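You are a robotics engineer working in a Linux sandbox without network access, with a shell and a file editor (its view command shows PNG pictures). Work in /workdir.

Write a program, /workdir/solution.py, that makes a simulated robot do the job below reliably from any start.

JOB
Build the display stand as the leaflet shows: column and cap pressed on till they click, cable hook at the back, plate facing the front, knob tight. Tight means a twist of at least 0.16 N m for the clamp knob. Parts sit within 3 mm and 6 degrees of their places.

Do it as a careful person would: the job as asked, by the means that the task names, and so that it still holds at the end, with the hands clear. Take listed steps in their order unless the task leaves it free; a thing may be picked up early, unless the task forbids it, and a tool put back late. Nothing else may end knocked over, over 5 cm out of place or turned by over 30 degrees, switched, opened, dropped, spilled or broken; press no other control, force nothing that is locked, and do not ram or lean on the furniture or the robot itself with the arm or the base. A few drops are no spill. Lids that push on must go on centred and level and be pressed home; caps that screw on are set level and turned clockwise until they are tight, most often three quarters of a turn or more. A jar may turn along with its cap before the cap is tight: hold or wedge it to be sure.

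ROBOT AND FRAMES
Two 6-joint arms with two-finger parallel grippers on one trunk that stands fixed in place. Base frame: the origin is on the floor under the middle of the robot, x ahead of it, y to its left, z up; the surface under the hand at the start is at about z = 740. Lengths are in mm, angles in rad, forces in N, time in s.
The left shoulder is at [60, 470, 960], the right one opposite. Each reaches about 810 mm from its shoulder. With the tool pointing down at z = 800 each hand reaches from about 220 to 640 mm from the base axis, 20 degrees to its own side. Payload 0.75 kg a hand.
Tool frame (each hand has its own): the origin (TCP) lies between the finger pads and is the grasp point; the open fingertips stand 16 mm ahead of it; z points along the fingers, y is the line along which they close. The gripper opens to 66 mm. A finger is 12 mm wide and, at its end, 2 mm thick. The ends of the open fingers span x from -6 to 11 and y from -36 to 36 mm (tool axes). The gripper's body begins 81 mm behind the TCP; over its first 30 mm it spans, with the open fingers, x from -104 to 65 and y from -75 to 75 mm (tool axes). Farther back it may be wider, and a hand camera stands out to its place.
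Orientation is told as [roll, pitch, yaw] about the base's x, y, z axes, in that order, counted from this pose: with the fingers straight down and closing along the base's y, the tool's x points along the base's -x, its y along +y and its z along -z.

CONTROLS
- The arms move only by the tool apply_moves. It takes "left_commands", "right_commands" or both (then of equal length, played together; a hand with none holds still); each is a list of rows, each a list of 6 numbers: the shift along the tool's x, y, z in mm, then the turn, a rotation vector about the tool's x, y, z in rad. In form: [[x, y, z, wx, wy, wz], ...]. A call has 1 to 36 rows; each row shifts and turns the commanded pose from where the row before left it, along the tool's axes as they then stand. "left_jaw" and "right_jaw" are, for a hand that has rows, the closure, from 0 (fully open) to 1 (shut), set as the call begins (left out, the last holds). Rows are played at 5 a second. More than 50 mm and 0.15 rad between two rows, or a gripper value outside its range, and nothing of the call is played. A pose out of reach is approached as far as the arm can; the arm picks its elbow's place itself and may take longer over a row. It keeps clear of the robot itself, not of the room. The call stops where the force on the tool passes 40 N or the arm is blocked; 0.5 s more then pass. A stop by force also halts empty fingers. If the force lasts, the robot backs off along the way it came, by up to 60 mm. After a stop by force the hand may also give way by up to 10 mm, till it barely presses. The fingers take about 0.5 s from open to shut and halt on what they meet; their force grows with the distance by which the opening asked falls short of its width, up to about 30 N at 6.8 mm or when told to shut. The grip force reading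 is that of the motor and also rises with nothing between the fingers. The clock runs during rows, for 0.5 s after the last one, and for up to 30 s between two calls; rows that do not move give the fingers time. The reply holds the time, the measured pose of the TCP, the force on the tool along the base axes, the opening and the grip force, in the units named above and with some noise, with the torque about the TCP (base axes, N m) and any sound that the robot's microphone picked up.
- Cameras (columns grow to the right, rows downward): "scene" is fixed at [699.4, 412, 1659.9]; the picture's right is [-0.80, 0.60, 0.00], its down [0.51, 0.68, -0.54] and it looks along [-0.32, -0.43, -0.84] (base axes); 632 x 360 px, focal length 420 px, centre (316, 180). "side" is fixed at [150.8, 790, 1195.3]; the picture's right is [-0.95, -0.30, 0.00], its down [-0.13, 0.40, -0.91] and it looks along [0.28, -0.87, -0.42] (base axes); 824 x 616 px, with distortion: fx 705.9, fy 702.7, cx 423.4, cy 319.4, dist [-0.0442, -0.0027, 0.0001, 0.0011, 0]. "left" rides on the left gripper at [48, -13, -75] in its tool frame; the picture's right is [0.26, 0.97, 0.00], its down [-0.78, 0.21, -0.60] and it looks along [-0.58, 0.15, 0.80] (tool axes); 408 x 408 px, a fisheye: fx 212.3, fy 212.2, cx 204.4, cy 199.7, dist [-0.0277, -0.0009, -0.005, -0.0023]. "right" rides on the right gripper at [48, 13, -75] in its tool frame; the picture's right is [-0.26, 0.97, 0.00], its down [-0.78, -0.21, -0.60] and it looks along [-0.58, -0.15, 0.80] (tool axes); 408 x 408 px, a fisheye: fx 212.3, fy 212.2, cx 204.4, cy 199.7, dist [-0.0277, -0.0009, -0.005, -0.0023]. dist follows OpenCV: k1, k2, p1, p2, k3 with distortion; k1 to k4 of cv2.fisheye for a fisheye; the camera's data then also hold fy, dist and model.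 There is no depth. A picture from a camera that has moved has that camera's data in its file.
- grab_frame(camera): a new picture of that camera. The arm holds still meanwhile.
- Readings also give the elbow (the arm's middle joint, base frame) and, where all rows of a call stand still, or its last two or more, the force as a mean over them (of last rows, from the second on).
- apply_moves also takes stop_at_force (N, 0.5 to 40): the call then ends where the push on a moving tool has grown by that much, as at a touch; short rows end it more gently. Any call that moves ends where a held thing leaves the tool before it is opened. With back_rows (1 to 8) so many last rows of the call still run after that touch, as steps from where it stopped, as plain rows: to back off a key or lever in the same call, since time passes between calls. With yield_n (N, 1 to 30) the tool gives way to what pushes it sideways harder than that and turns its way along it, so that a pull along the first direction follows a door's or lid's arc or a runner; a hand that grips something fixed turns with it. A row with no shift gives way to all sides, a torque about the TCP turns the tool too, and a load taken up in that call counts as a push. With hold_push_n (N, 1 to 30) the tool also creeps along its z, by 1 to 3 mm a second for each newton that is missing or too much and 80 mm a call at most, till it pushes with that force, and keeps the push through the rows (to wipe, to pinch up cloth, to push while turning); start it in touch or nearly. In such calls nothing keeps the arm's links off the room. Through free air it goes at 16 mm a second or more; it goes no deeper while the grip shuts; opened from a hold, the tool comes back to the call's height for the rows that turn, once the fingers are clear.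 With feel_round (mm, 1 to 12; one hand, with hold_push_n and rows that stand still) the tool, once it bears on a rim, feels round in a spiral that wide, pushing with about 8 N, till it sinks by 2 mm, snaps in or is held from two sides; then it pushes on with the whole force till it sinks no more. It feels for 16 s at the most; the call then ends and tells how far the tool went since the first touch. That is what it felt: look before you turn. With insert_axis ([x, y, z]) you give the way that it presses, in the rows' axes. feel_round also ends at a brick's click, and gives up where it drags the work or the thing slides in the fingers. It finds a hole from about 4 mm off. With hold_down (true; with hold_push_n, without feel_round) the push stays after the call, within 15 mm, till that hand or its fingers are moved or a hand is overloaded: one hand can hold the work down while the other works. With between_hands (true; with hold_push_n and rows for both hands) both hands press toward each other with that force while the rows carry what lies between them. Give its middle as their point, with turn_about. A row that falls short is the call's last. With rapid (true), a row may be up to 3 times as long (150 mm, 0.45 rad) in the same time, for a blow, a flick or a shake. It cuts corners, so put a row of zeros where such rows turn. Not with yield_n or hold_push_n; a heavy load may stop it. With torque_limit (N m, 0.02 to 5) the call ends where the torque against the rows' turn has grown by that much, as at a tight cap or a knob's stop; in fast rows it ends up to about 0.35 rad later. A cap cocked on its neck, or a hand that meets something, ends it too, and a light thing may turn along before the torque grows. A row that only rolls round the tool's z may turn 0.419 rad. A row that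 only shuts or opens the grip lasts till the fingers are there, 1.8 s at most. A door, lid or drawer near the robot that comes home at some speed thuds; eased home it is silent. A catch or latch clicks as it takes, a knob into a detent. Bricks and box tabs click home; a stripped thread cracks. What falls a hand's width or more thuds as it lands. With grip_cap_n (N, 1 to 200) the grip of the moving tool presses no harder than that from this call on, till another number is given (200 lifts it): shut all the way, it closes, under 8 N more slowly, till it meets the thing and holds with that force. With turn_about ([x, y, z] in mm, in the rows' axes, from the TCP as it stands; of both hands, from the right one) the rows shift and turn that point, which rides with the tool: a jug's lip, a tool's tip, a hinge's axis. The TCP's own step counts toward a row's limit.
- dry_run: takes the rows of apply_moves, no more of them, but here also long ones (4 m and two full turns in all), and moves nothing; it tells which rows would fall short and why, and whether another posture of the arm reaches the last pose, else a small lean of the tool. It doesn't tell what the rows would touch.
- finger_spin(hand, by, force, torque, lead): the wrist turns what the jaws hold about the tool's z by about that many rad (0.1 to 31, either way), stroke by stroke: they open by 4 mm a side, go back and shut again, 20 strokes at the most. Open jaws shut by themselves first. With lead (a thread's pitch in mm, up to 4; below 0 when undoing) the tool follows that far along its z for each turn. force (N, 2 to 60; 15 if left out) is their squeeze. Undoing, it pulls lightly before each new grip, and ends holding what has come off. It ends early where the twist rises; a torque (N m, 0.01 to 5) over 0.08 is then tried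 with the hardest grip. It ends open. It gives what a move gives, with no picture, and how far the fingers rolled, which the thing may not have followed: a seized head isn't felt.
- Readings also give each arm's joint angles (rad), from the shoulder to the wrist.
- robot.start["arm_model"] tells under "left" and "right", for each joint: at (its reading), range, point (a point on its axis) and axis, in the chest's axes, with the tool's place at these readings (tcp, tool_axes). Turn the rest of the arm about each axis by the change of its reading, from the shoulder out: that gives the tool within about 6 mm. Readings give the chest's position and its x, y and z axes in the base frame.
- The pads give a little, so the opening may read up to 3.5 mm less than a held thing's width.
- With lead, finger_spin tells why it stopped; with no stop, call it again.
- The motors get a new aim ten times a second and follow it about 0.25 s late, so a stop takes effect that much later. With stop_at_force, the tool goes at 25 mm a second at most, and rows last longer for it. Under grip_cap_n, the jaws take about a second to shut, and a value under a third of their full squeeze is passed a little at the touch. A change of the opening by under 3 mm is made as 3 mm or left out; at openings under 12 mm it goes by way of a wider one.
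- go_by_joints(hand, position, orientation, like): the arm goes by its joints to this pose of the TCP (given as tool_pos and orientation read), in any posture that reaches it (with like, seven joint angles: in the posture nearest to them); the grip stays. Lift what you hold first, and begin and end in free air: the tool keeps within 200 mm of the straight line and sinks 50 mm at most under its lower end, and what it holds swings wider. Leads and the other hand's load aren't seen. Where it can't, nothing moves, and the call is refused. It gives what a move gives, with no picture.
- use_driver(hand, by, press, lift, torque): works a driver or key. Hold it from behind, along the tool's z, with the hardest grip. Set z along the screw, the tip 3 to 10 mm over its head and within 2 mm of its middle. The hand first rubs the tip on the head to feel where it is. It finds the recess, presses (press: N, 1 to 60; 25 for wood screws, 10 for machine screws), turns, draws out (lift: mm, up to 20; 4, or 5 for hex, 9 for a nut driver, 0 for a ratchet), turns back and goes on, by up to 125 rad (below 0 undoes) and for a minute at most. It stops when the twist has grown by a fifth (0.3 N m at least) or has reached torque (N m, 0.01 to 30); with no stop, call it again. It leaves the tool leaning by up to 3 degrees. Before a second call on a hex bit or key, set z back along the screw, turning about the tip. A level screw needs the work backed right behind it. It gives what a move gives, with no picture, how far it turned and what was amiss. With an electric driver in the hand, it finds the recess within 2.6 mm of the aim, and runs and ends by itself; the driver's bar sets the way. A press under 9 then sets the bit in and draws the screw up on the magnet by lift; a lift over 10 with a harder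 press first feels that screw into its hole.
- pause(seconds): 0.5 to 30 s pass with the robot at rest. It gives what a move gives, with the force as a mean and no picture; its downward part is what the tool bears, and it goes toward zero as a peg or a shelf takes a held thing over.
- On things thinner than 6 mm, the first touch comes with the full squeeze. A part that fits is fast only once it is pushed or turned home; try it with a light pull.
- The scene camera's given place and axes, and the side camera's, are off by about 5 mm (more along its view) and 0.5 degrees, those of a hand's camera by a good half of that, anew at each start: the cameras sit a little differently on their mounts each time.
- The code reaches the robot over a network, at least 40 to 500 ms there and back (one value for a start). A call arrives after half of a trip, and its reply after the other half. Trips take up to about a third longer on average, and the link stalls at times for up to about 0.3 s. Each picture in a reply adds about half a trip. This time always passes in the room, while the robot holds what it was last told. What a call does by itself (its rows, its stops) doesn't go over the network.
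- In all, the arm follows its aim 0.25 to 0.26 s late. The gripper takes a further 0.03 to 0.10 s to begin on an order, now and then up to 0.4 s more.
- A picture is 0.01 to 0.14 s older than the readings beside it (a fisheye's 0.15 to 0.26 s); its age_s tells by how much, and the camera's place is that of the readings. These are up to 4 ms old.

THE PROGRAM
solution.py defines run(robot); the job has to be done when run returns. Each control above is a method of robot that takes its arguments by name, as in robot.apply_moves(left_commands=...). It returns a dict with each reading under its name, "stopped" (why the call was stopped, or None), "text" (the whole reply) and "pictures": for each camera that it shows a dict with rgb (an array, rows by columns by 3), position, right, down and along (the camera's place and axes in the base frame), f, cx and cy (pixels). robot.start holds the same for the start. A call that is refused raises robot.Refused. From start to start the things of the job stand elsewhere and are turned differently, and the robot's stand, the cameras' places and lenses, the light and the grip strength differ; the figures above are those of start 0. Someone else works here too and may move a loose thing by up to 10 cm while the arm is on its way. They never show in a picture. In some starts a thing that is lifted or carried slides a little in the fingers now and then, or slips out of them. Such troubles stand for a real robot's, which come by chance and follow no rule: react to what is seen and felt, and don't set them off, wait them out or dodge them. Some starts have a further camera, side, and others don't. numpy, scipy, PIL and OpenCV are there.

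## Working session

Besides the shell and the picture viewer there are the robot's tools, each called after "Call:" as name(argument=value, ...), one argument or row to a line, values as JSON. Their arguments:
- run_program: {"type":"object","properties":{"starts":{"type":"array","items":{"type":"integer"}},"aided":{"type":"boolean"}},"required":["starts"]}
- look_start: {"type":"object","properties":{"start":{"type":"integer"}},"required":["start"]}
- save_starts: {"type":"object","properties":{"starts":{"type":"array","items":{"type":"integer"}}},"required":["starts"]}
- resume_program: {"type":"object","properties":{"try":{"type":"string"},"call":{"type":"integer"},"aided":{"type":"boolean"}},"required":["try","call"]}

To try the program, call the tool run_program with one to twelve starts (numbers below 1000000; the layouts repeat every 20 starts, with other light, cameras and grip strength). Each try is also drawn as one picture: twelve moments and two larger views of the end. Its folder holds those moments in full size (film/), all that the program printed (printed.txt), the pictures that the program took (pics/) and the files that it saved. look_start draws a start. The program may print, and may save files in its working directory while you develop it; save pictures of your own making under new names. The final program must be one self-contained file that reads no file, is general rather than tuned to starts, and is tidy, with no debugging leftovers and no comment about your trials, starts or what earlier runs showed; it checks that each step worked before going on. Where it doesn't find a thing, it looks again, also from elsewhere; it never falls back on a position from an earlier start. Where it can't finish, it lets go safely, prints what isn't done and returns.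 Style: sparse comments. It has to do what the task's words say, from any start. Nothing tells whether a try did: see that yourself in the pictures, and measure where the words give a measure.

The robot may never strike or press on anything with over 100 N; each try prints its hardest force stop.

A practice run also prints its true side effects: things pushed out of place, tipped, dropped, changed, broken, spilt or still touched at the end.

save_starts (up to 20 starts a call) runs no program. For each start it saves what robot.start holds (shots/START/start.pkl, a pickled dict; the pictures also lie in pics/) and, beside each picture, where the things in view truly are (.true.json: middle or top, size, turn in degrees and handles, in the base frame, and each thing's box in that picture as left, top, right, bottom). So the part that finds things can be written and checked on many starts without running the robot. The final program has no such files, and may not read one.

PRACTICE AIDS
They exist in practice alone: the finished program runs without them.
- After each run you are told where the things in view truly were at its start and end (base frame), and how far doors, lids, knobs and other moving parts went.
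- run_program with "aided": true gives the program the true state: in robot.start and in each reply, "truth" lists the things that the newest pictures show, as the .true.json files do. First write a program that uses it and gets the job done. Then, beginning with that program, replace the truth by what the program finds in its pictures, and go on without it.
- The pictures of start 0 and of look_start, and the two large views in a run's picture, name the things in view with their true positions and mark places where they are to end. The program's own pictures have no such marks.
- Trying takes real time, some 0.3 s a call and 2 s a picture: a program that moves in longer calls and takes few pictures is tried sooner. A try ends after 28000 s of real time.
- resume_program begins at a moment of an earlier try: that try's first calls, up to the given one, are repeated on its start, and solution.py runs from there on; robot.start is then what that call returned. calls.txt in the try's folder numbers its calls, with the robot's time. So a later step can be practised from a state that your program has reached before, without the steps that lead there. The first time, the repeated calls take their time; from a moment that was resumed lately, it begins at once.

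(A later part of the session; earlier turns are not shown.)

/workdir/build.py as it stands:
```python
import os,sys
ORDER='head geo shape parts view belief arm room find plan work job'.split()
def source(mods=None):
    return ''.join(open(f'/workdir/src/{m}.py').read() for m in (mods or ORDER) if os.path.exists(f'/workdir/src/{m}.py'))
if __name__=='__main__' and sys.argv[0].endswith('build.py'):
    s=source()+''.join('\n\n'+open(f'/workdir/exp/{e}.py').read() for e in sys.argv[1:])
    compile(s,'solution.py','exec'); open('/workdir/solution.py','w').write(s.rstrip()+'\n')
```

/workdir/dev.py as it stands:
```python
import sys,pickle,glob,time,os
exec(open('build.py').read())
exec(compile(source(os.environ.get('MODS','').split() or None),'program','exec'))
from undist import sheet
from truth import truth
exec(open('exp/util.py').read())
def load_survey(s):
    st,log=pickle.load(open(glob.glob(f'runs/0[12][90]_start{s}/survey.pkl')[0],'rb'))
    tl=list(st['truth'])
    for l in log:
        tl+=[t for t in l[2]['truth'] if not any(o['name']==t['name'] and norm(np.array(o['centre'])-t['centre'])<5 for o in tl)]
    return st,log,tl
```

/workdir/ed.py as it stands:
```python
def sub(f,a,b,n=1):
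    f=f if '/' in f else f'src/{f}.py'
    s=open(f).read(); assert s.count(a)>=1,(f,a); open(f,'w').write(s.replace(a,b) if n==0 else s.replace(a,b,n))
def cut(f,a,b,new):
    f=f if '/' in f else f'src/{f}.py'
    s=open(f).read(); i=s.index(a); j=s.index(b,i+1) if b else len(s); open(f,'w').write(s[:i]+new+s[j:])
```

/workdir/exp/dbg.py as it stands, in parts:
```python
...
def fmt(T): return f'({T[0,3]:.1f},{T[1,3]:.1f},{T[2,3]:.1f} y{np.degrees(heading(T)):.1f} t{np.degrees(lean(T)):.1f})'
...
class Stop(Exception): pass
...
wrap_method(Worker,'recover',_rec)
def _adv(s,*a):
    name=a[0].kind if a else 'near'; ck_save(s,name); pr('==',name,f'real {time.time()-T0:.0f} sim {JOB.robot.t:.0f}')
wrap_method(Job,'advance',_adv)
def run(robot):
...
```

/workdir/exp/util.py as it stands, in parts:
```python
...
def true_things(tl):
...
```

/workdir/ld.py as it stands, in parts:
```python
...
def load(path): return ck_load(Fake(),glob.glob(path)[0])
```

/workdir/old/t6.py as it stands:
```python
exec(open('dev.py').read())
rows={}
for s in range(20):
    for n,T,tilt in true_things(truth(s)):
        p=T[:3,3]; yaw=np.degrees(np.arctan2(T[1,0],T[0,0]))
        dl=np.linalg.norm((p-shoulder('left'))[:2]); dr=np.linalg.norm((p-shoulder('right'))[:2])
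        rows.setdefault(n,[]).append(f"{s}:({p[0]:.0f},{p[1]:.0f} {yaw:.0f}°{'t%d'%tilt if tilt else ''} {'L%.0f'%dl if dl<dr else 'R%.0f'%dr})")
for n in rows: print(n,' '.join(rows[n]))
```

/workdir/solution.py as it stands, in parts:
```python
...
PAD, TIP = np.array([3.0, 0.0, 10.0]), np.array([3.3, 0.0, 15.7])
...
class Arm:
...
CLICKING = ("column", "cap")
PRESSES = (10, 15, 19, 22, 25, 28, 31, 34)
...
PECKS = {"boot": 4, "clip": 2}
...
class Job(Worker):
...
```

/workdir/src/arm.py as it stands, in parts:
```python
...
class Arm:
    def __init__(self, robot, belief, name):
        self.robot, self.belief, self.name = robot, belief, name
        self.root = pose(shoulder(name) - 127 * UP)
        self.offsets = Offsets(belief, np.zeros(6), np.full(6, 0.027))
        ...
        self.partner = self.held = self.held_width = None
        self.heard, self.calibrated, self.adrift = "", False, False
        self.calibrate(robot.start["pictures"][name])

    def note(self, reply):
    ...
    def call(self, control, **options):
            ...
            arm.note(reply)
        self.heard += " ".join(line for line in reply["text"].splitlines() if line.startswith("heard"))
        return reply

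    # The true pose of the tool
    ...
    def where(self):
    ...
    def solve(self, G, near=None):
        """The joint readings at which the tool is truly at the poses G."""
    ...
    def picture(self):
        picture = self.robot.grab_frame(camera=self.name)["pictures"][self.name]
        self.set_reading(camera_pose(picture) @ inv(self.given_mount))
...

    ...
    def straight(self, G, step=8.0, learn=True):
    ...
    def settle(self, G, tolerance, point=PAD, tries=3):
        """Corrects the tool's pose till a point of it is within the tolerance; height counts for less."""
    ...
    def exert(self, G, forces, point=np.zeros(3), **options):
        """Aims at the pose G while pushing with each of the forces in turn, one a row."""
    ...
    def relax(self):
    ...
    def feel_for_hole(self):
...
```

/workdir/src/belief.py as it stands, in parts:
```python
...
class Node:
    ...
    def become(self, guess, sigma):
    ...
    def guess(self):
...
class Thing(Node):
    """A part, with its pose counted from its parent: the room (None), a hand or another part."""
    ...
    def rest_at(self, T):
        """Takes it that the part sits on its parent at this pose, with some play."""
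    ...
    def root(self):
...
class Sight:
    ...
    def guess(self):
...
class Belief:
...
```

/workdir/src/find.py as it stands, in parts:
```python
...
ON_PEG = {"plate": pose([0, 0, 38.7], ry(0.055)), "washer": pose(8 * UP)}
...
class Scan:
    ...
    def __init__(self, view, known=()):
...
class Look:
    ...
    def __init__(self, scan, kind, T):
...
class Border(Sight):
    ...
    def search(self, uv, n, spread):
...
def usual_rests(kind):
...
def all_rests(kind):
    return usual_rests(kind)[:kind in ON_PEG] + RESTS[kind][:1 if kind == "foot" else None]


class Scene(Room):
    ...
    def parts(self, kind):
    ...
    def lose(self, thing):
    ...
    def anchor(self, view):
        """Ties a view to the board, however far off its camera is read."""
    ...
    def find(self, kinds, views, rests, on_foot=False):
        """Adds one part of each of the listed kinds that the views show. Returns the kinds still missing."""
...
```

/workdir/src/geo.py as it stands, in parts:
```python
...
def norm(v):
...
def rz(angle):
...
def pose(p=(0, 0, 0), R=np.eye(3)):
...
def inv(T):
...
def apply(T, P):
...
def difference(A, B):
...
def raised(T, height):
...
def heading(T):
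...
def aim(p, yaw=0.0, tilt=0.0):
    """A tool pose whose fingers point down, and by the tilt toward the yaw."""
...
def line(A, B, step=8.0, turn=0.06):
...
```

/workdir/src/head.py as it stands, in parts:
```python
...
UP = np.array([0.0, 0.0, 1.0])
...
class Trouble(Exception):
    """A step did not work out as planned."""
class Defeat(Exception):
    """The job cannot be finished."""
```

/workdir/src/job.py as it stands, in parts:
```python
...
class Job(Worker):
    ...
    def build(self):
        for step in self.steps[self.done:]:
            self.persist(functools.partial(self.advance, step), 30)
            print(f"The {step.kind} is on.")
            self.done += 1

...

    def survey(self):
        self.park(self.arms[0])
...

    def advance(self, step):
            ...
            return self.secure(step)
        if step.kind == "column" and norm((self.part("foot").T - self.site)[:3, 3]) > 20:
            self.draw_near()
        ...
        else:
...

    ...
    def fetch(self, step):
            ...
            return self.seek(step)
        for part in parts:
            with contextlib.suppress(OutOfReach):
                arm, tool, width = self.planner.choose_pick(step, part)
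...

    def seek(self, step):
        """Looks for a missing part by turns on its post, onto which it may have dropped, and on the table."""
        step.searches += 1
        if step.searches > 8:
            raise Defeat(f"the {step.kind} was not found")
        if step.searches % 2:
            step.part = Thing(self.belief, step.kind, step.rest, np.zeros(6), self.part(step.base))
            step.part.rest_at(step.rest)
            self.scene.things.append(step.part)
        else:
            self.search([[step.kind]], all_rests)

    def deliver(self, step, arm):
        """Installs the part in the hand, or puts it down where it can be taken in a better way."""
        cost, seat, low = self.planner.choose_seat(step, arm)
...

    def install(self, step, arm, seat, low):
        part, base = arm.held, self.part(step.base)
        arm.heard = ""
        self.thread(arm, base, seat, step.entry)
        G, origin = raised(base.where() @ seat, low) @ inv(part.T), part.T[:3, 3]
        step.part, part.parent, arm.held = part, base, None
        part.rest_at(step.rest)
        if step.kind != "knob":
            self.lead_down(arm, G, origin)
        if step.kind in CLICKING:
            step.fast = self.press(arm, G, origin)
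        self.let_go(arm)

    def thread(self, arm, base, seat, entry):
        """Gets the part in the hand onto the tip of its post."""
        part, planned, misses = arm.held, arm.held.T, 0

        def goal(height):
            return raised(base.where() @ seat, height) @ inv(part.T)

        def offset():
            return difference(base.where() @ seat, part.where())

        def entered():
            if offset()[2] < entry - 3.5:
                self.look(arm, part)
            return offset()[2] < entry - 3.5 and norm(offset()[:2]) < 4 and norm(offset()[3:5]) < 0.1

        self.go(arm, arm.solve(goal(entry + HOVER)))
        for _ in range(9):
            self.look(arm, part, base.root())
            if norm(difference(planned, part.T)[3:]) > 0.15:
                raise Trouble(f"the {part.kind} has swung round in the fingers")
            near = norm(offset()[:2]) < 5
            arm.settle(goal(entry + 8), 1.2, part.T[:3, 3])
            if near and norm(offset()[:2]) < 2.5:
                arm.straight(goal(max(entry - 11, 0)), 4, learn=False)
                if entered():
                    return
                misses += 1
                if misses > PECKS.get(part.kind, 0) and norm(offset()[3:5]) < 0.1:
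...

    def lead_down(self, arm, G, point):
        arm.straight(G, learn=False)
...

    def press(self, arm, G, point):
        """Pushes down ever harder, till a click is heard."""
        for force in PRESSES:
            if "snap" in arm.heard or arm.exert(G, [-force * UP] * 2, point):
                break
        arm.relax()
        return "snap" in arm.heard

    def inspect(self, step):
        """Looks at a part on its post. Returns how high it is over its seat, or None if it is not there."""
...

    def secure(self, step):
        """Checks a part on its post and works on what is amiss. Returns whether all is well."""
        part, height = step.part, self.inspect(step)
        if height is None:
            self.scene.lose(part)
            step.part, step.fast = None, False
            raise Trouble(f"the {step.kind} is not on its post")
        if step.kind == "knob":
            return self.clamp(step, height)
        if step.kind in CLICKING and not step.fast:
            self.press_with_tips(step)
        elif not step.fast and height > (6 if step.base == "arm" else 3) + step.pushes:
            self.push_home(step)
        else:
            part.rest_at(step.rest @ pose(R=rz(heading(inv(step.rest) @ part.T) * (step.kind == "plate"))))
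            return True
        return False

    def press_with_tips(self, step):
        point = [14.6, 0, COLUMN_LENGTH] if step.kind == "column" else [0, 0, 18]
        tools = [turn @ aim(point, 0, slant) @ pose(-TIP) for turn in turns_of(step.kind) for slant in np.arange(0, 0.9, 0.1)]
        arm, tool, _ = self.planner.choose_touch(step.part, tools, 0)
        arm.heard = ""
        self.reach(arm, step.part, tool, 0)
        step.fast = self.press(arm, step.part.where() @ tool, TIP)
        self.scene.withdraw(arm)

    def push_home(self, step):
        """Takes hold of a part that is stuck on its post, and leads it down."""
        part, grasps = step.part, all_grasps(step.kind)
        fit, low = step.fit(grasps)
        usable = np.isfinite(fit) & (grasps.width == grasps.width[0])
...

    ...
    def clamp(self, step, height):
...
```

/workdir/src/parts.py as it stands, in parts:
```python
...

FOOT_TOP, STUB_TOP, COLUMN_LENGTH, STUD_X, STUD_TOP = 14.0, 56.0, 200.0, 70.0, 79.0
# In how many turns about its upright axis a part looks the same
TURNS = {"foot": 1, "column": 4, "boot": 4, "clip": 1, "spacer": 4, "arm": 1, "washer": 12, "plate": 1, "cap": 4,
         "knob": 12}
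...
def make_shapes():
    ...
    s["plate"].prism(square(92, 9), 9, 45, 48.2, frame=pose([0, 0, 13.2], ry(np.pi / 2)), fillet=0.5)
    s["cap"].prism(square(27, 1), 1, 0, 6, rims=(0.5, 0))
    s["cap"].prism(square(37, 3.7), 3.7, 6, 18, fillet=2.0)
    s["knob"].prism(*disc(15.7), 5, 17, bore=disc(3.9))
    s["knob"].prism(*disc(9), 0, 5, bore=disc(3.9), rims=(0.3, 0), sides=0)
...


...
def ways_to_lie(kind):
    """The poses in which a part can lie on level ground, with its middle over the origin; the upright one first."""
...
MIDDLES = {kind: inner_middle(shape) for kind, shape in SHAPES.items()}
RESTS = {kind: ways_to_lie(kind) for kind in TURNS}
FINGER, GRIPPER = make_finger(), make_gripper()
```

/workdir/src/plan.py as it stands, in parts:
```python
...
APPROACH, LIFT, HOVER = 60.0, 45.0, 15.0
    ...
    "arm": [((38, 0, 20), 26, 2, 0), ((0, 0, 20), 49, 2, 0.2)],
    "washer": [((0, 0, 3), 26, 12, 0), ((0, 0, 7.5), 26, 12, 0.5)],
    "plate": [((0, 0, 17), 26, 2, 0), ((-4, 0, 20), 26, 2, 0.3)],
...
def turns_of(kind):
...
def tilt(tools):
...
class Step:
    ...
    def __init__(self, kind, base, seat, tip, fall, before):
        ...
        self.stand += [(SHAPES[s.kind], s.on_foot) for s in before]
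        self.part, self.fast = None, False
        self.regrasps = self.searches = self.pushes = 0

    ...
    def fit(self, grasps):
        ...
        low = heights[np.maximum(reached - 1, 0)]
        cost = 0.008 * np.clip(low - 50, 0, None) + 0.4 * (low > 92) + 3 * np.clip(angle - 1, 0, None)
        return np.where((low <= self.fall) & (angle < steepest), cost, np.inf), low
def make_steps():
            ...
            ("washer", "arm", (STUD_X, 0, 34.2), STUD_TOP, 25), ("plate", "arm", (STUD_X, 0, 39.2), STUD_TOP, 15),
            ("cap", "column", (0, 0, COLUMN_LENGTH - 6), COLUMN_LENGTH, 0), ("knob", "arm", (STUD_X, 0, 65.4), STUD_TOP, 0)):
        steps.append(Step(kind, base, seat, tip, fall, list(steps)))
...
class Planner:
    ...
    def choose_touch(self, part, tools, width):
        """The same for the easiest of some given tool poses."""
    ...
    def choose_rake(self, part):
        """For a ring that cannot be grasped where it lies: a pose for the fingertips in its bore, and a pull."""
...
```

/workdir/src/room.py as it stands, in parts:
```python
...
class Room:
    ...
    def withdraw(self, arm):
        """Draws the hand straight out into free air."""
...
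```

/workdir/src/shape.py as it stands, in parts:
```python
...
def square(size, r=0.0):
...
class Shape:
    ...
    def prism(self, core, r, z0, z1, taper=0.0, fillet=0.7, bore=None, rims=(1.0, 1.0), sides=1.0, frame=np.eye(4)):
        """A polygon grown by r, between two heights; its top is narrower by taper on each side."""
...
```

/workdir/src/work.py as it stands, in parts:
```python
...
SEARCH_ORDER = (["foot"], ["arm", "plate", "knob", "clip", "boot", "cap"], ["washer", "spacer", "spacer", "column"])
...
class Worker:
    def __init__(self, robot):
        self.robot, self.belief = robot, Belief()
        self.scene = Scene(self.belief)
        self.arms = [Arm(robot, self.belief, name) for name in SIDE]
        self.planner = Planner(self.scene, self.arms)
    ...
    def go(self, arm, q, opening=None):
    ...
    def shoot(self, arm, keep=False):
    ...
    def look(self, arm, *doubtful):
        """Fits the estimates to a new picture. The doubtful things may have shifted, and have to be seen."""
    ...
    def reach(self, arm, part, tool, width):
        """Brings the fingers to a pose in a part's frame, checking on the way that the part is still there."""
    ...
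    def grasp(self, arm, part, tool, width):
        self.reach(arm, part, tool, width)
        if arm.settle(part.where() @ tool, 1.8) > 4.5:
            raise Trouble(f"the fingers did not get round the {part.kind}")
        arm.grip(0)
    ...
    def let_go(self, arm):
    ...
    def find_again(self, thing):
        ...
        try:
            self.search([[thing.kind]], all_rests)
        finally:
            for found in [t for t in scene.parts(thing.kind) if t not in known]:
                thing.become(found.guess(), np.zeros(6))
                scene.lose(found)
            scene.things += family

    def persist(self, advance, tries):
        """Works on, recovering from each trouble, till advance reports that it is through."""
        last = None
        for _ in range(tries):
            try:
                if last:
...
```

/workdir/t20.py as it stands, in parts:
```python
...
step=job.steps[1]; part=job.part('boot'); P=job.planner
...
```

```bash
cd /workdir; cp -r src old/src_0000; python3 - <<'E'
from ed import *
# cap model
sub('parts','''    s["cap"].prism(square(27, 1), 1, 0, 6, rims=(0.5, 0))
    s["cap"].prism(square(37, 3.7), 3.7, 6, 18, fillet=2.0)
''','''    s["cap"].prism(square(25.8, 1), 1, 0, 1.3, taper=-1.3, fillet=0.1, rims=(0.5, 0), sides=0)
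    s["cap"].prism(square(28.4, 1), 1, 1.3, CAP_PLUG, fillet=0.1, rims=(0.5, 0))
    s["cap"].prism(square(37, 4.2), 4.2, CAP_PLUG, 15.7, fillet=0.1)
    s["cap"].prism(square(37, 4.2), 4.2, 15.7, CAP_TOP, taper=2, fillet=0.1, rims=(0, 0.6), sides=0)
''')
sub('parts','''FOOT_TOP, STUB_TOP, COLUMN_LENGTH, STUD_X, STUD_TOP = 14.0, 56.0, 200.0, 70.0, 79.0
''','''FOOT_TOP, STUB_TOP, COLUMN_LENGTH, STUD_X, STUD_TOP, CAP_PLUG, CAP_TOP = 14.0, 56.0, 200.0, 70.0, 79.0, 7.8, 17.7
''')
sub('parts','''RESTS = {kind: ways_to_lie(kind) for kind in TURNS}''','''RESTS = {kind: ways_to_lie(kind)[:1 if kind in ("foot", "washer") else None] for kind in TURNS}''')
sub('find','''    return usual_rests(kind)[:kind in ON_PEG] + RESTS[kind][:1 if kind == "foot" else None]''','''    return usual_rests(kind)[:kind in ON_PEG] + RESTS[kind]''')
sub('plan','(0, 0, COLUMN_LENGTH - 6)','(0, 0, COLUMN_LENGTH - CAP_PLUG)')
sub('plan','''"washer": [((0, 0, 3), 26, 12, 0), ((0, 0, 7.5), 26, 12, 0.5)],''','''"washer": [((0, 0, z), 26, 12, cost) for z, cost in ((1.5, 0), (3, 0.35), (7.5, 0.9))],''')
sub('plan','''        self.part, self.fast = None, False
''','''        self.part, self.fast, self.maybe_on = None, False, False
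''')
# sounds
sub('arm','''    def __init__(self, robot, belief, name):
        self.robot, self.belief, self.name = robot, belief, name
''','''    def __init__(self, robot, belief, name, sounds):
        self.robot, self.belief, self.name, self.sounds = robot, belief, name, sounds
''')
sub('arm','''        self.heard, self.calibrated, self.adrift = "", False, False
''','''        self.calibrated = self.adrift = False
''')
sub('arm','''        self.heard += " ".join(line for line in reply["text"].splitlines() if line.startswith("heard"))
        return reply
''','''        return self.listen(reply)

    def listen(self, reply):
        self.sounds += [line for line in reply["text"].splitlines() if line.startswith("heard")]
        return reply
''')
sub('arm','''self.robot.grab_frame(camera=self.name)["pictures"]''','''self.listen(self.robot.grab_frame(camera=self.name))["pictures"]''')
sub('work','''        self.robot, self.belief = robot, Belief()
''','''        self.robot, self.belief, self.sounds = robot, Belief(), []
''')
sub('work','Arm(robot, self.belief, name) for','Arm(robot, self.belief, name, self.sounds) for')
sub('work','''        if arm.settle(part.where() @ tool, 1.8) > 4.5:
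''','''        small = part.kind in ("washer", "plate", "knob")
        if arm.settle(part.where() @ tool, 1.8 - 0.3 * small, tries=3 + 4 * small) > 4.5 - 2 * small:
''')
cut('work','''        try:
            self.search([[thing.kind]], all_rests)''','''    def persist(''','''        try:
            self.search([[thing.kind]], all_rests)
        finally:
            found = [t for t in scene.parts(thing.kind) if t not in known]
            scene.things += family
        if found:
            thing.become(found[0].guess(), np.zeros(6))
            scene.lose(found[0])
        elif thing.kind != "foot":
            scene.lose(thing)

''')
sub('job','''            self.persist(functools.partial(self.advance, step), 30)
''','''            self.sounds.clear()
            self.persist(functools.partial(self.advance, step), 30)
''')
sub('job','''    def survey(self):''','''    def clicked(self):
        """Whether a catch has snapped shut in this step, and not popped open since."""
        heard = " ".join(self.sounds)
        return heard.rfind("snap") > heard.rfind("pop")

    def survey(self):''')
sub('job','''        if step.kind == "column" and norm(''','''        if step.kind == "column" and norm(''')
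sub('job','''        for part in parts:
            with contextlib.suppress(OutOfReach):''','''        step.maybe_on = False
        for part in parts:
            with contextlib.suppress(OutOfReach):''')
cut('job','''    def seek(self, step):''','''    def deliver(''','''    def seek(self, step):
        """Looks for a missing part by turns on the table and on its post, onto which it may have dropped."""
        step.searches += 1
        if step.searches > 8:
            raise Defeat(f"the {step.kind} was not found")
        if step.maybe_on:
            step.part = Thing(self.belief, step.kind, step.rest, np.zeros(6), self.part(step.base))
            step.part.rest_at(step.rest)
            self.scene.things.append(step.part)
        else:
            self.search([[step.kind]], all_rests)
        step.maybe_on = not step.maybe_on

''')
cut('job','''    def install(self''','''    def lead_down(''','''    def install(self, step, arm, seat, low):
        part, base = arm.held, self.part(step.base)
        step.maybe_on = True
        self.thread(step, arm, seat)
        G, origin = raised(base.where() @ seat, low) @ inv(part.T), part.T[:3, 3]
        if step.kind != "knob":
            self.lead_down(arm, G, origin)
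        if step.kind in CLICKING:
            self.press(arm, G, origin)
            if not self.entered(step, arm, seat):
                raise Trouble(f"the {part.kind} did not go in straight")
        step.part, part.parent, arm.held = part, base, None
        part.rest_at(step.rest)
        self.let_go(arm)

    def offset(self, step, arm, seat):
        return difference(self.part(step.base).where() @ seat, arm.held.where())

    def entered(self, step, arm, seat):
        """Whether the part in the hand is on its post."""
        if step.kind in CLICKING and self.clicked():
            return True
        if self.offset(step, arm, seat)[2] < step.entry - 3.5:
            self.look(arm, arm.held)
        d = self.offset(step, arm, seat)
        return d[2] < step.entry - 3.5 and norm(d[:2]) < 4 and norm(d[3:5]) < 0.1

    def thread(self, step, arm, seat):
        """Gets the part in the hand onto the tip of its post."""
        part, base, planned, misses = arm.held, self.part(step.base), arm.held.T, 0
        offset = functools.partial(self.offset, step, arm, seat)

        def goal(height):
            return raised(base.where() @ seat, max(step.entry + height, 0)) @ inv(part.T)

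        self.go(arm, arm.solve(goal(HOVER)))
        for _ in range(9):
            self.look(arm, part, base.root())
            if norm(difference(planned, part.T)[3:]) > 0.15:
                raise Trouble(f"the {part.kind} has swung round in the fingers")
            near = norm(offset()[:2]) < 5
            arm.settle(goal(8), 1.2, part.T[:3, 3])
            if near and norm(offset()[:2]) < 2.5:
                arm.straight(goal(-8 if step.base == "arm" else -11), 4, learn=False)
                if self.entered(step, arm, seat):
                    return
                misses += 1
                if misses > PECKS.get(part.kind, 0) and norm(offset()[3:5]) < 0.1:
                    arm.feel_for_hole()
                    if self.entered(step, arm, seat):
                        return
            if offset()[2] < step.entry + 4:
                arm.straight(raised(arm.where(), step.entry + HOVER - offset()[2]))
        raise Trouble(f"the {part.kind} does not go onto its place")

''')
cut('job','''    def press(self''','''    def inspect(''','''    def press(self, arm, G, point):
        """Pushes down ever harder, till a click is heard or the fingers slide."""
        for force in PRESSES:
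            if self.clicked() or (G - arm.where())[2, 3] > 6 or arm.exert(G, [-force * UP] * 2, point):
                break
        arm.relax()

''')
cut('job','''    def secure(self''','''    def push_home(''','''    def secure(self, step):
        """Checks a part on its post and works on what is amiss. Returns whether all is well."""
        if step.kind in CLICKING and self.clicked():
            return True
        part, height = step.part, self.inspect(step)
        if height is None:
            self.scene.lose(part)
            step.part, step.fast, step.maybe_on = None, False, False
            raise Trouble(f"the {step.kind} is not on its post")
        if step.kind == "knob":
            return self.clamp(step, height)
        if step.kind in CLICKING and (step.pushes < 2 or height > 0.8):
            self.press_with_tips(step)
        elif height > (6 if step.base == "arm" else 3) + step.pushes:
            self.push_home(step)
        else:
            part.rest_at(step.rest @ pose(R=rz(heading(inv(step.rest) @ part.T) * (step.kind == "plate"))))
            return True
        return False

    def press_with_tips(self, step):
        point = [14.6, 0, COLUMN_LENGTH] if step.kind == "column" else [0, 0, CAP_TOP]
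        tools = [turn @ aim(point, 0, slant) @ pose(-TIP)
                 for turn in turns_of(step.kind) for slant in np.arange(0, 0.9, 0.1)]
        arm, tool, _ = self.planner.choose_touch(step.part, tools, 0)
        self.reach(arm, step.part, tool, 0)
        self.press(arm, step.part.where() @ tool, TIP)
        step.pushes += 1
        self.scene.withdraw(arm)

''')
E
grep -n "heard" src/*.py exp/dbg.py; python3 build.py util ck dbg; cat ld.py
```

```text
src/arm.py:56:        self.sounds += [line for line in reply["text"].splitlines() if line.startswith("heard")]
src/job.py:53:        heard = " ".join(self.sounds)
src/job.py:54:        return heard.rfind("snap") > heard.rfind("pop")
src/job.py:204:        """Pushes down ever harder, till a click is heard or the fingers slide."""
import os; os.environ['OPENBLAS_NUM_THREADS']='1'
exec(open('dev.py').read()); exec(open('exp/ck.py').read())
class Fake:
    start={}; Refused=KeyError
def load(path): return ck_load(Fake(),glob.glob(path)[0])
```

```bash
cd /workdir; python3 - <<'E'
from ed import *
cut('job','''        if step.kind != "knob":
            self.lead_down(arm, G, origin)''','''    def offset(''','''        if step.kind in CLICKING:
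            with contextlib.suppress(Trouble):
                self.lead_down(arm, G, origin)
            self.press(arm, G, origin)
            if not self.entered(step, arm, seat):
                raise Trouble(f"the {part.kind} did not go in straight")
        step.part, part.parent, arm.held = part, base, None
        part.rest_at(step.rest)
        if step.kind not in CLICKING + ("knob",):
            self.lead_down(arm, G, origin)
        self.let_go(arm)

''')
E
cat t6.py; cat dev.py; cat t13.py; cat t20.py
```

```text
import os; os.environ['OPENBLAS_NUM_THREADS']='1'
exec(open('dev.py').read()); cv2.setNumThreads(1)
def prep(s):
    st,log,tl=load_survey(s)
    class Rb: start=st
    b=Belief(); A={h:Arm(Rb,b,h) for h in SIDE}; sc=Scene(b)
    for h,a in A.items():
        v=View(st['pictures'][h],a.mount,pose(),a.width); b.update([Sight(v,finger_edges(a.width),lambda:Guess(pose()))],WIDE)
    V=[];ok=[]
    for i in (3,2,4,5,6,0,8,7,9,10,11,1):
        h,m,g=log[i]
        for a in A.values(): a.note(m)
        v=A[h].view(g['pictures'][h]); v.screens=bodies(A['left' if h=='right' else 'right']); ok.append(sc.anchor(v)); V.append(v)
    return sc,V,ok,true_things(tl)
if __name__=='__main__':
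  for s in map(int,sys.argv[1:]):
    t0=time.time(); sc,V,ok,TT=prep(s)
    T=[T for n,T,_ in TT if n=='board'][0]
    print(s,''.join(str(int(o)) for o in ok),difference(T,sc.board.T)*spread_of(1,57.3),round(time.time()-t0,1),flush=True)
import sys,pickle,glob,time,os
exec(open('build.py').read())
exec(compile(source(os.environ.get('MODS','').split() or None),'program','exec'))
from undist import sheet
from truth import truth
exec(open('exp/util.py').read())
def load_survey(s):
    st,log=pickle.load(open(glob.glob(f'runs/0[12][90]_start{s}/survey.pkl')[0],'rb'))
    tl=list(st['truth'])
    for l in log:
        tl+=[t for t in l[2]['truth'] if not any(o['name']==t['name'] and norm(np.array(o['centre'])-t['centre'])<5 for o in tl)]
    return st,log,tl
import os; os.environ['OPENBLAS_NUM_THREADS']='1'
exec(open('t11.py').read().replace("if __name__=='__main__'","if 0"))
st=pickle.load(open('shots/0/start.pkl','rb'))
class Sim(Job):
    def __init__(s,n,shift=None):
        class Rb: start=st; Refused=KeyError
        super().__init__(Rb); sc=s.scene; s.out=[]; s.extra=[]
        L=pickle.load(open(f'lay/{n}.pkl','rb')); sc.board.T=L[0][1]
        for k,T in L[1:]: sc.things.append(Thing(s.belief,k,T,np.zeros(6)))
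        sc.furnish(); s.check=os.environ.get('ROUTE')
        for a in s.arms:
            s.jump(a,posture(a,*PARK)); a.straight=lambda G,*x,a=a,**k: s.jump(a,a.chain(line(a.where(),G))[-1])
    def jump(s,arm,q): arm.angles=q; arm.reading=forward(arm.name,q)
    def go(s,arm,q,opening=None):
        for a,g,o in ((arm.partner,posture(arm.partner,*PARK),None),(arm,q,opening)):
            if s.check and norm(a.q-g)>0.1:
                try: s.scene.route(a,g,hand_cloud(max(o or 0,a.width),a.held))
                except Trouble:
                    s.fail=(a,a.q,g,o,a.width)
                    if s.check=='stop': raise KeyboardInterrupt
                    raise
            s.jump(a,g)
        if opening is not None: arm.width=opening
    def pick(s,arm,part,tool,width):
        G=part.T@tool; s.go(arm,arm.solve(backed(G,APPROACH)),min(width+SLACK,OPEN)); s.jump(arm,arm.solve(raised(G,LIFT),arm.q))
        s.out.append(f'{part.kind[:4]}:{arm.name[0]}t{np.degrees(tilt(G)):.0f}e{arm.solve(G)[2]:.1f}')
        part.parent=arm; part.T=inv(tool); arm.held=part; arm.width=arm.held_width=width-1.5; s.planner.tried=[]; s.mishaps=0
    def put(s,arm,S):
        p=arm.held; s.go(arm,arm.solve(raised(S,LIFT)@inv(p.T))); s.jump(arm,arm.solve(S@inv(p.T),arm.q)); p.parent=None; p.T=S; s.let_go(arm); s.extra.append((p.kind,S)); s.out.append('PUT')
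    def rake(s,arm,part,tool,pull):
        s.out.append(f'RAKE:{arm.name[0]}t{np.degrees(tilt(part.T@tool)):.0f}e{arm.solve(part.T@tool)[2]:.1f} {pull.round()}'); part.T=pose(pull)@part.T; s.extra.append((part.kind,part.T))
    def drag(s,arm,foot,tool,path):
        m=path[-1][:3,3]-path[0][:3,3]
        s.out.append(f'DRAG:{arm.name[0]}{norm(m):.0f}dir{np.degrees(wrap(np.arctan2(m[1],m[0])-heading(foot.T))):.0f}t{np.degrees(tilt(tool)):.0f}')
        foot.T=path[-1]; s.extra.append(('foot',foot.T))
    def install(s,step,arm,seat,low):
        p,base=arm.held,s.part(step.base); G=raised(base.where()@seat,step.entry+HOVER)@inv(p.T); s.go(arm,arm.solve(G))
        s.out[-1]+=f'>{s.planner.choose_seat(step,arm)[0]:.1f}t{np.degrees(tilt(G)):.0f}e{arm.q[2]:.1f}l{low:.0f}'
        s.jump(arm,arm.solve(raised(base.where()@seat,low)@inv(p.T),arm.q))
        step.part,p.parent,arm.held=p,base,None; p.rest_at(step.rest); s.let_go(arm)
    def let_go(s,arm):
        arm.held=None; arm.width=min(arm.width+SLACK+2,OPEN); s.scene.withdraw(arm)
    def secure(s,step):
        arm,q=s.planner.choose_view(step.part); s.go(arm,q,OPEN); return True
    def recover(s,t): s.out.append(f'[{t}]'); s.mishaps+=1
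    def find_again(s,t): raise Defeat('unreachable '+t.kind)
def sim(n,job=None):
    job=job or Sim(n); t0=time.time(); import io
    with contextlib.redirect_stdout(io.StringIO()):
        try: job.build()
        except Defeat as e: job.out.append(f'DEFEAT {e}')
    print(n,' '.join(job.out),f'({time.time()-t0:.0f}s)',flush=True)
    return draw(pickle.load(open(f'lay/{n}.pkl','rb')),str(n),job.extra)
if __name__=='__main__':
    for s in map(int,sys.argv[1:]): cv2.imwrite(f'pics/plan{s:02d}.png',sim(s))
exec(open('rp.py').read())
job=load('runs/025_start19/ck_0082_boot.pkl')
step=job.steps[1]; part=job.part('boot'); P=job.planner
tools = [aim((RINGS[part.kind] - 8) * UP, yaw, slant) @ pose(-TIP) for yaw in np.arange(16) * np.pi / 8 for slant in np.arange(0, 0.8, 0.1)]
grasps = Grasps(part.kind, tools, 0, 0.0, range(len(tools)), 0.5)
G = part.where() @ grasps.tool
ways = backed(G[:, None], np.array([APPROACH, APPROACH / 2, 0]))
obs=job.scene.obstacles([part])
c0=P.costs(grasps, ways, tilt(G) < 1.1)
print(c0.reshape(2,16,8).round(1))
for o in obs:
    g=grasps.gaps(ways,[o],np.ones(len(tools),bool)).min(1)
    if g.min()<5: print(o[0].centre,g.reshape(16,8).round(0))
print(job.arms[0].offsets.T, job.arms[1].offsets.T)
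import pickle
L=pickle.load(open('lay/19.pkl','rb')); print([(k,fmt(T)) for k,T in L])
st=pickle.load(open('shots/0/start.pkl','rb'))
for j in st['arm_model']['left']['joints'] if isinstance(st['arm_model']['left'],dict) and 'joints' in st['arm_model']['left'] else [st['arm_model']['left']]: print(j)
for a in job.arms:
  x,y,_=part.T[:3,3]-shoulder(a.name)
  for sl in np.arange(0.3,1.3,0.1):
    G=aim(part.T[:3,3]+11.8*UP,np.arctan2(y,x),sl)@pose(-TIP)
    print(a.name,round(sl,1),a.solve(G), a.solve(backed(G,60)))
```

```bash
cd /workdir; cat > t26.py <<'E'
import os; os.environ['OPENBLAS_NUM_THREADS']='1'
exec(open('dev.py').read()); cv2.setNumThreads(1)
def survey(s):
    st,log,tl=load_survey(s)
    class Rb: start=st; Refused=KeyError
    job=Job(Rb); A={a.name:a for a in job.arms}; V=[]
    for i in (3,2,4,5,6,0,8,7,9,10,11,1):
        h,m,g=log[i]
        for a in A.values(): a.note(m)
        Rb.grab_frame=lambda camera:dict(g,text='')
        if job.scene.anchor(job.shoot(A[h],bool(V))): V.append(job.views[-1])
    return job,V,true_things(tl)
if __name__=='__main__':
  for s in map(int,sys.argv[1:]):
    t0=time.time(); job,V,TT=survey(s); sc=job.scene
    m=[sc.find(k,V,usual_rests) for k in SEARCH_ORDER]
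    B=[U for n,U,t in TT if n=='board'][0]; out=[]
    for t in sc.things[1:]:
        T=B@inv(sc.board.T)@t.T
        e=min((norm(apply(T,t.shape.centre)-apply(U,t.shape.centre)),tl) for n,U,tl in TT+[(t.kind,pose(),0)] if n==t.kind)
        if e[0]>3 or t.kind=='cap': out.append(f'{t.kind}:{e[0]:.1f}/t{e[1]}')
    print(s,len(V),m,' '.join(out),f'{time.time()-t0:.0f}s',flush=True)
E
(python3 t26.py 20 21 22 23 24 25 26 27 28 29 > o1.txt 2>&1 &) ; timeout 570 python3 t26.py 30 31 32 33 34 35 36 37 38 39; cat o1.txt
```

```text
30 12 [[], [], []] cap:0.5/t0 41s
31 12 [[], [], []] cap:0.8/t0 36s
32 12 [[], [], []] cap:0.5/t0 spacer:6.8/t12 33s
33 12 [[], [], []] cap:1.0/t0 spacer:3.9/t15 washer:4.5/t0 31s
34 12 [[], [], []] cap:0.5/t0 column:3.0/t90 washer:3.0/t0 38s
35 12 [[], [], []] cap:0.6/t0 33s
36 12 [[], [], []] cap:0.5/t0 39s
37 12 [[], [], []] cap:0.8/t0 34s
38 12 [[], [], []] cap:0.5/t0 38s
39 11 [[], [], []] cap:1.2/t0 spacer:3.3/t0 washer:3.7/t0 37s
20 12 [[], [], []] cap:0.5/t0 42s
21 12 [[], [], []] cap:0.3/t0 36s
22 12 [[], [], []] cap:0.5/t0 33s
23 12 [[], [], []] cap:0.6/t0 33s
24 12 [[], [], []] cap:0.4/t0 35s
25 12 [[], [], []] cap:1.3/t0 washer:3.6/t0 35s
26 12 [[], [], []] cap:1.1/t0 35s
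27 12 [[], [], []] cap:0.4/t0 washer:3.2/t0 35s
28 12 [[], [], []] cap:0.7/t0 36s
29 12 [[], [], []] cap:0.4/t0 38s
```

```bash
cd /workdir; cat > t27.py <<'E'
exec(open('rp.py').read())
job=load('runs/025_start19/ck_0082_boot.pkl')
part=job.part('boot')
for i in range(3):
    arm,tool,pull=job.planner.choose_rake(part); print(arm.name,np.degrees(tilt(part.T@tool)),pull,arm.solve(part.T@tool),fmt(part.T))
E
python3 t27.py; (ROUTE=1 python3 t13.py 0 1 2 3 4 5 6 7 8 9 > o1.txt 2>&1 &) ; ROUTE=1 timeout 560 python3 t13.py 19 14 13 10 11 12 15 16 17 18 > o2.txt 2>&1; cat o1.txt o2.txt
```

```text
left 47.24250959232781 [-55.43  22.96   0.  ] [ 0.56  1.14  0.86  0.58  0.44 -0.76] (647.4,52.9,747.9 y-170.9 t0.0)
left 47.23920708293951 [-55.43  22.96   0.  ] [ 0.7   1.14  0.87 -0.68  0.42  0.88] (647.4,52.9,747.9 y-170.9 t0.0)
left 47.24250959232781 [-55.43  22.96   0.  ] [ 0.56  1.14  0.86  0.58  0.44 -0.76] (647.4,52.9,747.9 y-170.9 t0.0)
0 colu:lt30e1.6>0.2t30e0.9l0 boot:lt37e1.5>0.5t38e1.1l78 clip:rt45e0.8>0.5t45e1.5l59 spac:lt30e2.4>0.2t30e0.9l36 spac:lt30e2.0>0.2t30e0.9l0 arm:rt8e2.2>0.0t7e0.9l0 wash:rt2e1.5>0.0t1e1.1l0 plat:rt3e1.3>0.0t1e1.0l0 cap:lt22e2.0>0.2t23e0.7l0 knob:rt0e1.9>0.0t1e1.1l0 (26s)
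1 DRAG:r40dir115t0 colu:lt30e1.6>0.1t30e0.8l0 boot:lt38e1.4>0.4t38e1.0l78 clip:lt52e2.2>0.6t52e0.7l41 spac:lt30e2.3>0.1t30e0.8l36 spac:lt26e2.2>0.1t30e0.8l0 arm:rt8e2.4>0.0t0e0.9l6 wash:rt6e1.5>0.0t1e0.7l0 plat:rt4e1.2>0.0t6e0.9l0 cap:lt26e1.9>0.1t30e0.8l0 knob:rt2e1.9>0.1t1e0.7l0 (27s)
2 DRAG:r50dir-87t0 colu:lt37e1.1>0.4t52e0.9l0 boot:lt52e1.0>0.6t52e0.8l60 clip:rt14e1.5>1.1t15e0.9l95 spac:lt52e1.3>0.5t52e0.8l18 spac:lt53e1.4>0.4t52e0.8l0 arm:rt8e2.1>0.0t8e0.9l0 wash:rt4e1.6>0.0t1e1.1l0 plat:rt3e1.5>0.0t1e1.0l0 cap:rt15e0.8>0.0t15e0.9l0 knob:rt0e1.9>0.0t1e1.1l0 (26s)
3 DRAG:r30dir92t0 colu:lt38e1.5>0.4t52e1.0l0 boot:lt52e1.1>0.5t52e0.9l60 clip:lt45e1.8>0.8t45e0.7l77 spac:lt42e2.0>0.5t52e0.9l18 spac:lt52e1.5>0.5t52e0.9l0 arm:rt0e2.2>0.0t0e0.9l6 wash:rt4e1.5>0.0t1e0.7l0 plat:rt4e1.1>0.0t6e0.9l0 cap:rt30e0.9>0.2t30e1.6l0 knob:rt0e1.8>0.1t1e0.7l0 (26s)
4 DRAG:r50dir122t0 colu:lt38e1.7>0.2t38e0.8l0 boot:lt37e1.1>0.5t38e0.8l78 clip:lt37e1.8>0.3t38e0.8l59 spac:lt30e2.1>0.3t38e0.7l36 spac:lt37e1.8>0.3t38e0.7l0 arm:rt0e2.2>0.0t0e0.9l6 wash:rt3e1.5>0.0t1e0.7l0 plat:rt4e1.1>0.0t6e0.9l0 cap:lt37e2.0>0.2t38e0.8l0 knob:rt0e1.8>0.1t1e0.7l0 (28s)
5 boot:rt0e1.5 PUT DRAG:r100dir-164t0 colu:lt2e0.8 PUT colu:rt8e1.1>0.0t8e1.3l0 boot:rt0e1.9>0.9t0e1.2l108 clip:rt10e1.3>0.7t0e1.2l89 spac:lt30e1.8>0.1t30e0.8l36 spac:lt30e2.1>0.1t30e0.8l0 arm:rt7e2.3>0.0t0e0.9l6 wash:rt4e1.5>0.0t1e0.7l0 plat:rt4e1.1>0.0t6e0.9l0 cap:lt30e1.8>0.1t30e0.8l0 knob:rt0e1.8>0.1t1e0.7l0 (45s)
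6 colu:lt15e1.3>0.1t15e0.7l0 boot:lt37e1.5>0.5t37e1.3l78 clip:lt30e1.0>0.3t30e0.9l59 spac:lt14e2.2>0.2t22e0.9l66 spac:lt23e2.2>0.1t22e0.9l30 arm:rt15e2.3>0.0t15e0.9l0 wash:rt3e1.4>0.0t2e0.9l0 plat:rt3e1.2>0.0t2e0.8l0 cap:lt17e1.9>0.1t22e1.0l0 knob:rt0e1.7>0.0t2e0.9l0 (21s)
7 DRAG:r70dir-56t8 colu:lt45e1.3>0.2t45e0.8l0 boot:lt45e0.8>0.9t45e0.6l78 clip:lt0e0.8 PUT clip:rt38e0.9>0.3t38e1.3l59 spac:lt30e1.0>0.9t45e0.6l30 spac:lt39e1.8>0.9t45e0.6l0 arm:rt15e1.9>0.4t15e1.0l0 wash:rt15e1.4>0.0t9e1.1l0 plat:rt3e1.1>0.0t1e0.9l0 cap:rt22e1.2>0.1t22e0.9l0 knob:rt0e1.6>0.0t1e0.9l0 (30s)
8 DRAG:r60dir-2t15 colu:lt45e1.8>0.3t45e1.1l0 boot:lt37e1.5>0.5t38e0.9l78 clip:lt45e1.9>0.8t45e0.7l77 spac:lt37e2.0>0.2t38e0.8l36 spac:lt38e1.9>0.2t38e0.8l0 arm:rt31e1.9>0.3t30e1.2l0 wash:rt1e1.4>0.0t1e0.9l6 plat:rt3e1.3>0.0t1e0.8l0 cap:rt37e0.8>0.2t38e1.2l0 knob:rt0e1.8>0.0t1e0.9l0 (31s)
9 colu:lt23e1.5>0.1t23e0.8l0 boot:lt37e2.0>0.4t38e1.2l78 clip:rt30e0.9>0.3t30e1.7l59 spac:lt23e2.2>0.2t23e0.8l66 spac:lt22e2.1>0.1t23e0.8l30 arm:rt0e2.3>0.0t0e1.3l6 wash:rt5e1.9>0.0t1e1.2l12 plat:rt3e1.7>0.0t1e1.2l0 cap:rt8e0.9>0.0t7e1.5l0 knob:rt8e2.0>0.0t1e1.2l0 (26s)
19 DRAG:r90dir-23t22 colu:lt45e1.3>0.3t45e0.8l0 RAKE:lt43e0.8 [-55.  23.   0.] boot:lt45e0.9>0.6t45e0.7l78 clip:lt37e1.2 PUT clip:rt38e1.5>0.3t38e1.3l59 spac:lt45e1.0>0.5t45e0.6l30 spac:lt48e1.1>0.5t52e0.9l0 arm:rt15e1.8>0.0t15e0.9l0 wash:rt4e0.9>0.0t1e0.8l0 plat:rt11e1.0>0.0t9e1.0l0 cap:rt37e0.7>0.2t38e1.3l0 knob:rt8e1.4>0.0t1e0.9l0 (30s)
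14 clip:rt14e1.0 PUT DRAG:r80dir-63t45 DRAG:r110dir23t38 colu:lt24e0.7 PUT colu:rt30e1.4>0.1t30e0.9l0 boot:lt22e0.9 PUT boot:rt38e1.6>0.5t38e1.1l78 clip:rt0e1.5 PUT clip:rt30e1.7>0.2t30e1.0l59 spac:lt52e1.4>0.4t52e0.8l18 spac:lt53e1.2>0.4t52e0.8l0 arm:rt15e1.9>0.1t15e0.7l0 wash:rt11e1.0>0.0t9e1.0l0 plat:rt18e1.0>0.0t16e1.1l0 cap:lt52e1.6>0.4t52e0.8l0 knob:rt0e1.3>0.8t1e0.7l0 (46s)
13 DRAG:r80dir-124t0 colu:lt38e1.3>0.2t38e0.8l0 boot:lt37e0.8>0.5t38e0.7l78 clip:lt22e1.4 PUT clip:rt30e0.8>0.2t30e1.7l59 spac:lt24e0.9>0.4t38e0.7l36 spac:lt38e1.6>0.4t38e0.7l0 arm:rt0e1.7>0.0t0e0.8l6 wash:rt6e0.9>0.0t6e0.9l0 plat:rt18e1.0 PUT plat:rt37e0.9>0.0t6e0.8l0 cap:lt38e1.7>0.3t38e0.7l0 knob:rt0e1.3>1.3t1e0.5l0 (24s)
10 DRAG:r70dir-32t15 colu:lt38e1.4>0.2t38e0.8l0 boot:lt45e1.4>0.5t45e0.9l78 clip:lt7e1.0 PUT clip:rt22e0.8>0.8t22e0.8l95 spac:lt45e1.8>0.3t45e0.9l30 spac:lt45e1.6>0.3t45e0.9l0 arm:rt15e1.7>0.3t15e0.9l0 wash:rt5e1.3>0.0t1e0.8l0 plat:rt11e1.3>0.0t9e1.0l0 cap:rt30e0.8>0.1t30e1.1l0 knob:rt5e1.6>0.0t1e0.8l0 (28s)
11 DRAG:r60dir-2t15 colu:lt30e1.6>0.1t30e0.8l0 boot:lt37e1.4>0.5t38e0.8l78 clip:lt45e1.9>0.9t45e0.6l77 spac:lt37e2.2>0.2t38e0.8l36 spac:lt37e1.8>0.2t38e0.8l0 arm:rt7e2.4>0.1t8e0.7l0 wash:rt4e1.5>0.0t1e0.9l6 plat:rt8e1.4>0.0t1e0.9l0 cap:lt38e2.1>0.2t38e0.8l0 knob:rt0e1.8>0.0t1e0.9l0 (29s)
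12 DRAG:r80dir-154t0 colu:lt15e1.3>0.0t15e0.8l0 boot:lt37e1.6>0.4t38e1.4l78 clip:lt38e1.9>0.4t38e0.8l59 spac:lt15e2.4>0.2t15e0.8l66 spac:lt12e1.9>0.0t15e0.8l30 arm:rt0e2.3>0.0t0e0.9l6 wash:rt3e1.4>0.0t1e0.8l12 plat:rt4e1.2>0.0t6e0.9l0 cap:lt15e2.0>0.0t15e0.8l0 knob:rt5e1.8>0.0t1e0.8l0 (26s)
15 DRAG:r60dir-14t15 colu:lt30e1.6>0.1t30e0.8l0 boot:lt37e0.9>0.4t38e1.0l78 clip:lt15e1.6 PUT clip:lt52e1.0>0.5t52e0.8l41 spac:lt30e2.1>0.1t30e0.8l36 spac:lt22e1.6>0.1t30e0.8l0 arm:rt15e2.1>0.1t15e0.8l0 wash:rt2e1.3>0.0t1e0.8l0 plat:rt11e1.4>0.0t9e1.0l0 cap:lt30e2.0>0.1t30e0.8l0 knob:rt6e1.7>0.1t1e0.8l0 (30s)
16 DRAG:r80dir118t0 colu:lt30e1.7>0.1t30e0.8l0 boot:lt37e1.5>0.4t38e0.8l78 clip:lt0e1.4 PUT clip:rt30e0.7>0.7t30e1.8l59 spac:lt32e2.4>0.2t38e0.8l36 spac:lt37e2.1>0.2t38e0.8l0 arm:rt7e2.1>0.0t8e1.1l12 wash:rt5e1.4>0.0t1e0.7l0 plat:rt4e1.2>0.0t6e0.9l0 cap:rt30e0.9>0.1t30e1.8l0 knob:rt6e1.7>0.2t1e0.7l0 (33s)
17 DRAG:r50dir-76t8 colu:lt37e0.8>0.6t52e1.3l0 boot:lt37e1.0>0.4t38e0.8l78 clip:rt28e1.0>0.3t30e1.0l59 spac:lt38e1.9>0.2t38e0.8l36 spac:lt37e2.1>0.2t38e0.8l0 arm:rt7e2.4>0.1t8e0.7l0 wash:rt2e1.5>0.0t1e0.9l6 plat:rt3e1.4>0.1t1e0.9l0 cap:rt22e0.9>0.1t22e1.1l0 knob:rt5e1.8>0.0t1e0.9l0 (32s)
18 DRAG:r60dir-14t15 colu:lt7e0.9 PUT colu:rt22e1.3>0.1t22e0.8l0 boot:lt38e1.7>0.4t38e1.0l78 clip:lt0e1.5 PUT clip:rt30e1.7>0.2t30e1.0l59 spac:lt30e2.2>0.1t30e0.8l36 spac:lt25e2.2>0.1t30e0.8l0 arm:rt15e2.3>0.1t15e0.8l0 wash:rt1e1.4>0.0t1e0.9l6 plat:rt10e1.4>0.0t9e1.0l0 cap:lt30e2.0>0.1t30e0.8l0 knob:rt6e1.7>0.0t1e0.8l0 (49s)
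```

```bash
cd /workdir; python3 - <<'E'
from ed import *
sub('plan','0.4 * (low > 92)','1.6 * (low > 88)')
E
(ROUTE=1 python3 t13.py 2 5 > o1.txt 2>&1 &) ; ROUTE=1 timeout 560 python3 t13.py 10 14 > o2.txt 2>&1; sleep 5; cat o1.txt o2.txt; python3 build.py util ck dbg
```

```text
2 DRAG:r50dir-87t0 colu:lt37e1.1>0.4t52e0.9l0 boot:lt52e1.0>0.6t52e0.8l60 clip:rt14e1.5>2.3t15e0.9l95 spac:lt52e1.3>0.5t52e0.8l18 spac:lt53e1.4>0.4t52e0.8l0 arm:rt8e2.1>0.0t8e0.9l0 wash:rt4e1.6>0.0t1e1.1l0 plat:rt3e1.5>0.0t1e1.0l0 cap:rt15e0.8>0.0t15e0.9l0 knob:rt0e1.9>0.0t1e1.1l0 (40s)
10 DRAG:r70dir-32t15 colu:lt38e1.4>0.2t38e0.8l0 boot:lt45e1.4>0.5t45e0.9l78 clip:lt7e1.0 PUT clip:rt22e0.8>2.0t22e0.8l95 spac:lt45e1.8>0.3t45e0.9l30 spac:lt45e1.6>0.3t45e0.9l0 arm:rt15e1.7>0.3t15e0.9l0 wash:rt5e1.3>0.0t1e0.8l0 plat:rt11e1.3>0.0t9e1.0l0 cap:rt30e0.8>0.1t30e1.1l0 knob:rt5e1.6>0.0t1e0.8l0 (35s)
14 clip:rt14e1.0 PUT DRAG:r80dir-63t45 DRAG:r110dir23t38 colu:lt24e0.7 PUT colu:rt30e1.4>0.1t30e0.9l0 boot:lt22e0.9 PUT boot:rt38e1.6>0.5t38e1.1l78 clip:rt0e1.5 PUT clip:rt38e1.8>0.3t38e1.1l59 spac:lt52e1.4>0.4t52e0.8l18 spac:lt53e1.2>0.4t52e0.8l0 arm:rt15e1.9>0.1t15e0.7l0 wash:rt11e1.0>0.0t9e1.0l0 plat:rt18e1.0>0.0t16e1.1l0 cap:lt52e1.6>0.4t52e0.8l0 knob:rt0e1.3>0.8t1e0.7l0 (48s)
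```

```bash
cd /workdir; for s in 2 3 5 7 13 14 16 19; do echo -n "$s: "; grep -E "^\[[0-9]+\] (==|end)" runs/025_start$s/printed.txt | tail -1; done; ls runs | tail -20; ls -la --time-style=full-iso runs/025_start16 | head -5; df -h /workdir | tail -1; du -sh runs
```

```text
2: [362] == arm real 3178 sim 841
3: [293] == washer real 3072 sim 701
5: [378] == knob real 3703 sim 930
7: [514] end real 5039
13: [848] end real 7200
14: [498] == knob real 4246 sim 1083
16: [494] end real 4877
19: [82] == boot real 915 sim 179
020_start36
020_start37
020_start38
020_start39
021_start0
022_start0
023_start0
024_start0
024_start16
024_start2
024_start9
025_start13
025_start14
025_start16
025_start19
025_start2
025_start3
025_start5
025_start7
027_start0
total 202544
drwxr-xr-x  4 agent agent     4096 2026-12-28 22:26:25.794431851 +0000 .
drwxr-xr-x 59 agent agent     4096 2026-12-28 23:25:52.226554765 +0000 ..
-rw-r--r--  1 agent agent    11645 1970-01-01 00:00:00.000000000 +0000 calls.txt
-rw-r--r--  1 agent agent 30911000 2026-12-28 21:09:55.938273664 +0000 ck_0026_column.pkl
/dev/vda        252G  5.2G   77G   7% /
2.9G	runs
```

```bash
cd /workdir; for s in 2 3 5 7 13 14 16 19; do echo -n "$s: "; ls -ltr --time-style=+%H:%M runs/025_start$s/ck_* | awk '{print $6}' | sed -n '1p;$p' | tr '\n' ' '; echo; done; ls -la runs/025_start16/ck_* | awk '{print $5}' | head -40 | tr '\n' ' '
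```

```text
2: 21:09 21:57 
3: 21:10 21:55 
5: 21:10 22:06 
7: 21:08 22:27 
13: 21:09 23:01 
14: 21:08 22:14 
16: 21:09 22:24 
19: 21:08 21:19 
30911000 3433085 3433260 3433272 3433427 3433422 3433421 3433582 3433587 3433579 3433592 3433595 3433750 3433758 3433757 3433912 3433920 3433924 3434077 3434085 3434087 3434241 3434248 3434252 3434408 3434416 3434421 3434576 3434613 3434589 3434747 3434733 3434744 3434901 3435120 30912911 3435118 3435307 3435307 
```

```bash
cd /workdir; python3 - <<'E'
from ed import *
sub('exp/dbg.py',"""def _adv(s,*a):
""","""def _adv(s,*a):
    if time.time()-T0>LIMIT: raise Stop()
""")
sub('exp/dbg.py',"MOST=9","MOST=9; LIMIT=8500")
E
python3 build.py util ck dbg; rm -f runs/02[1-4]_*/ck_*
```

```text
(no output)
```

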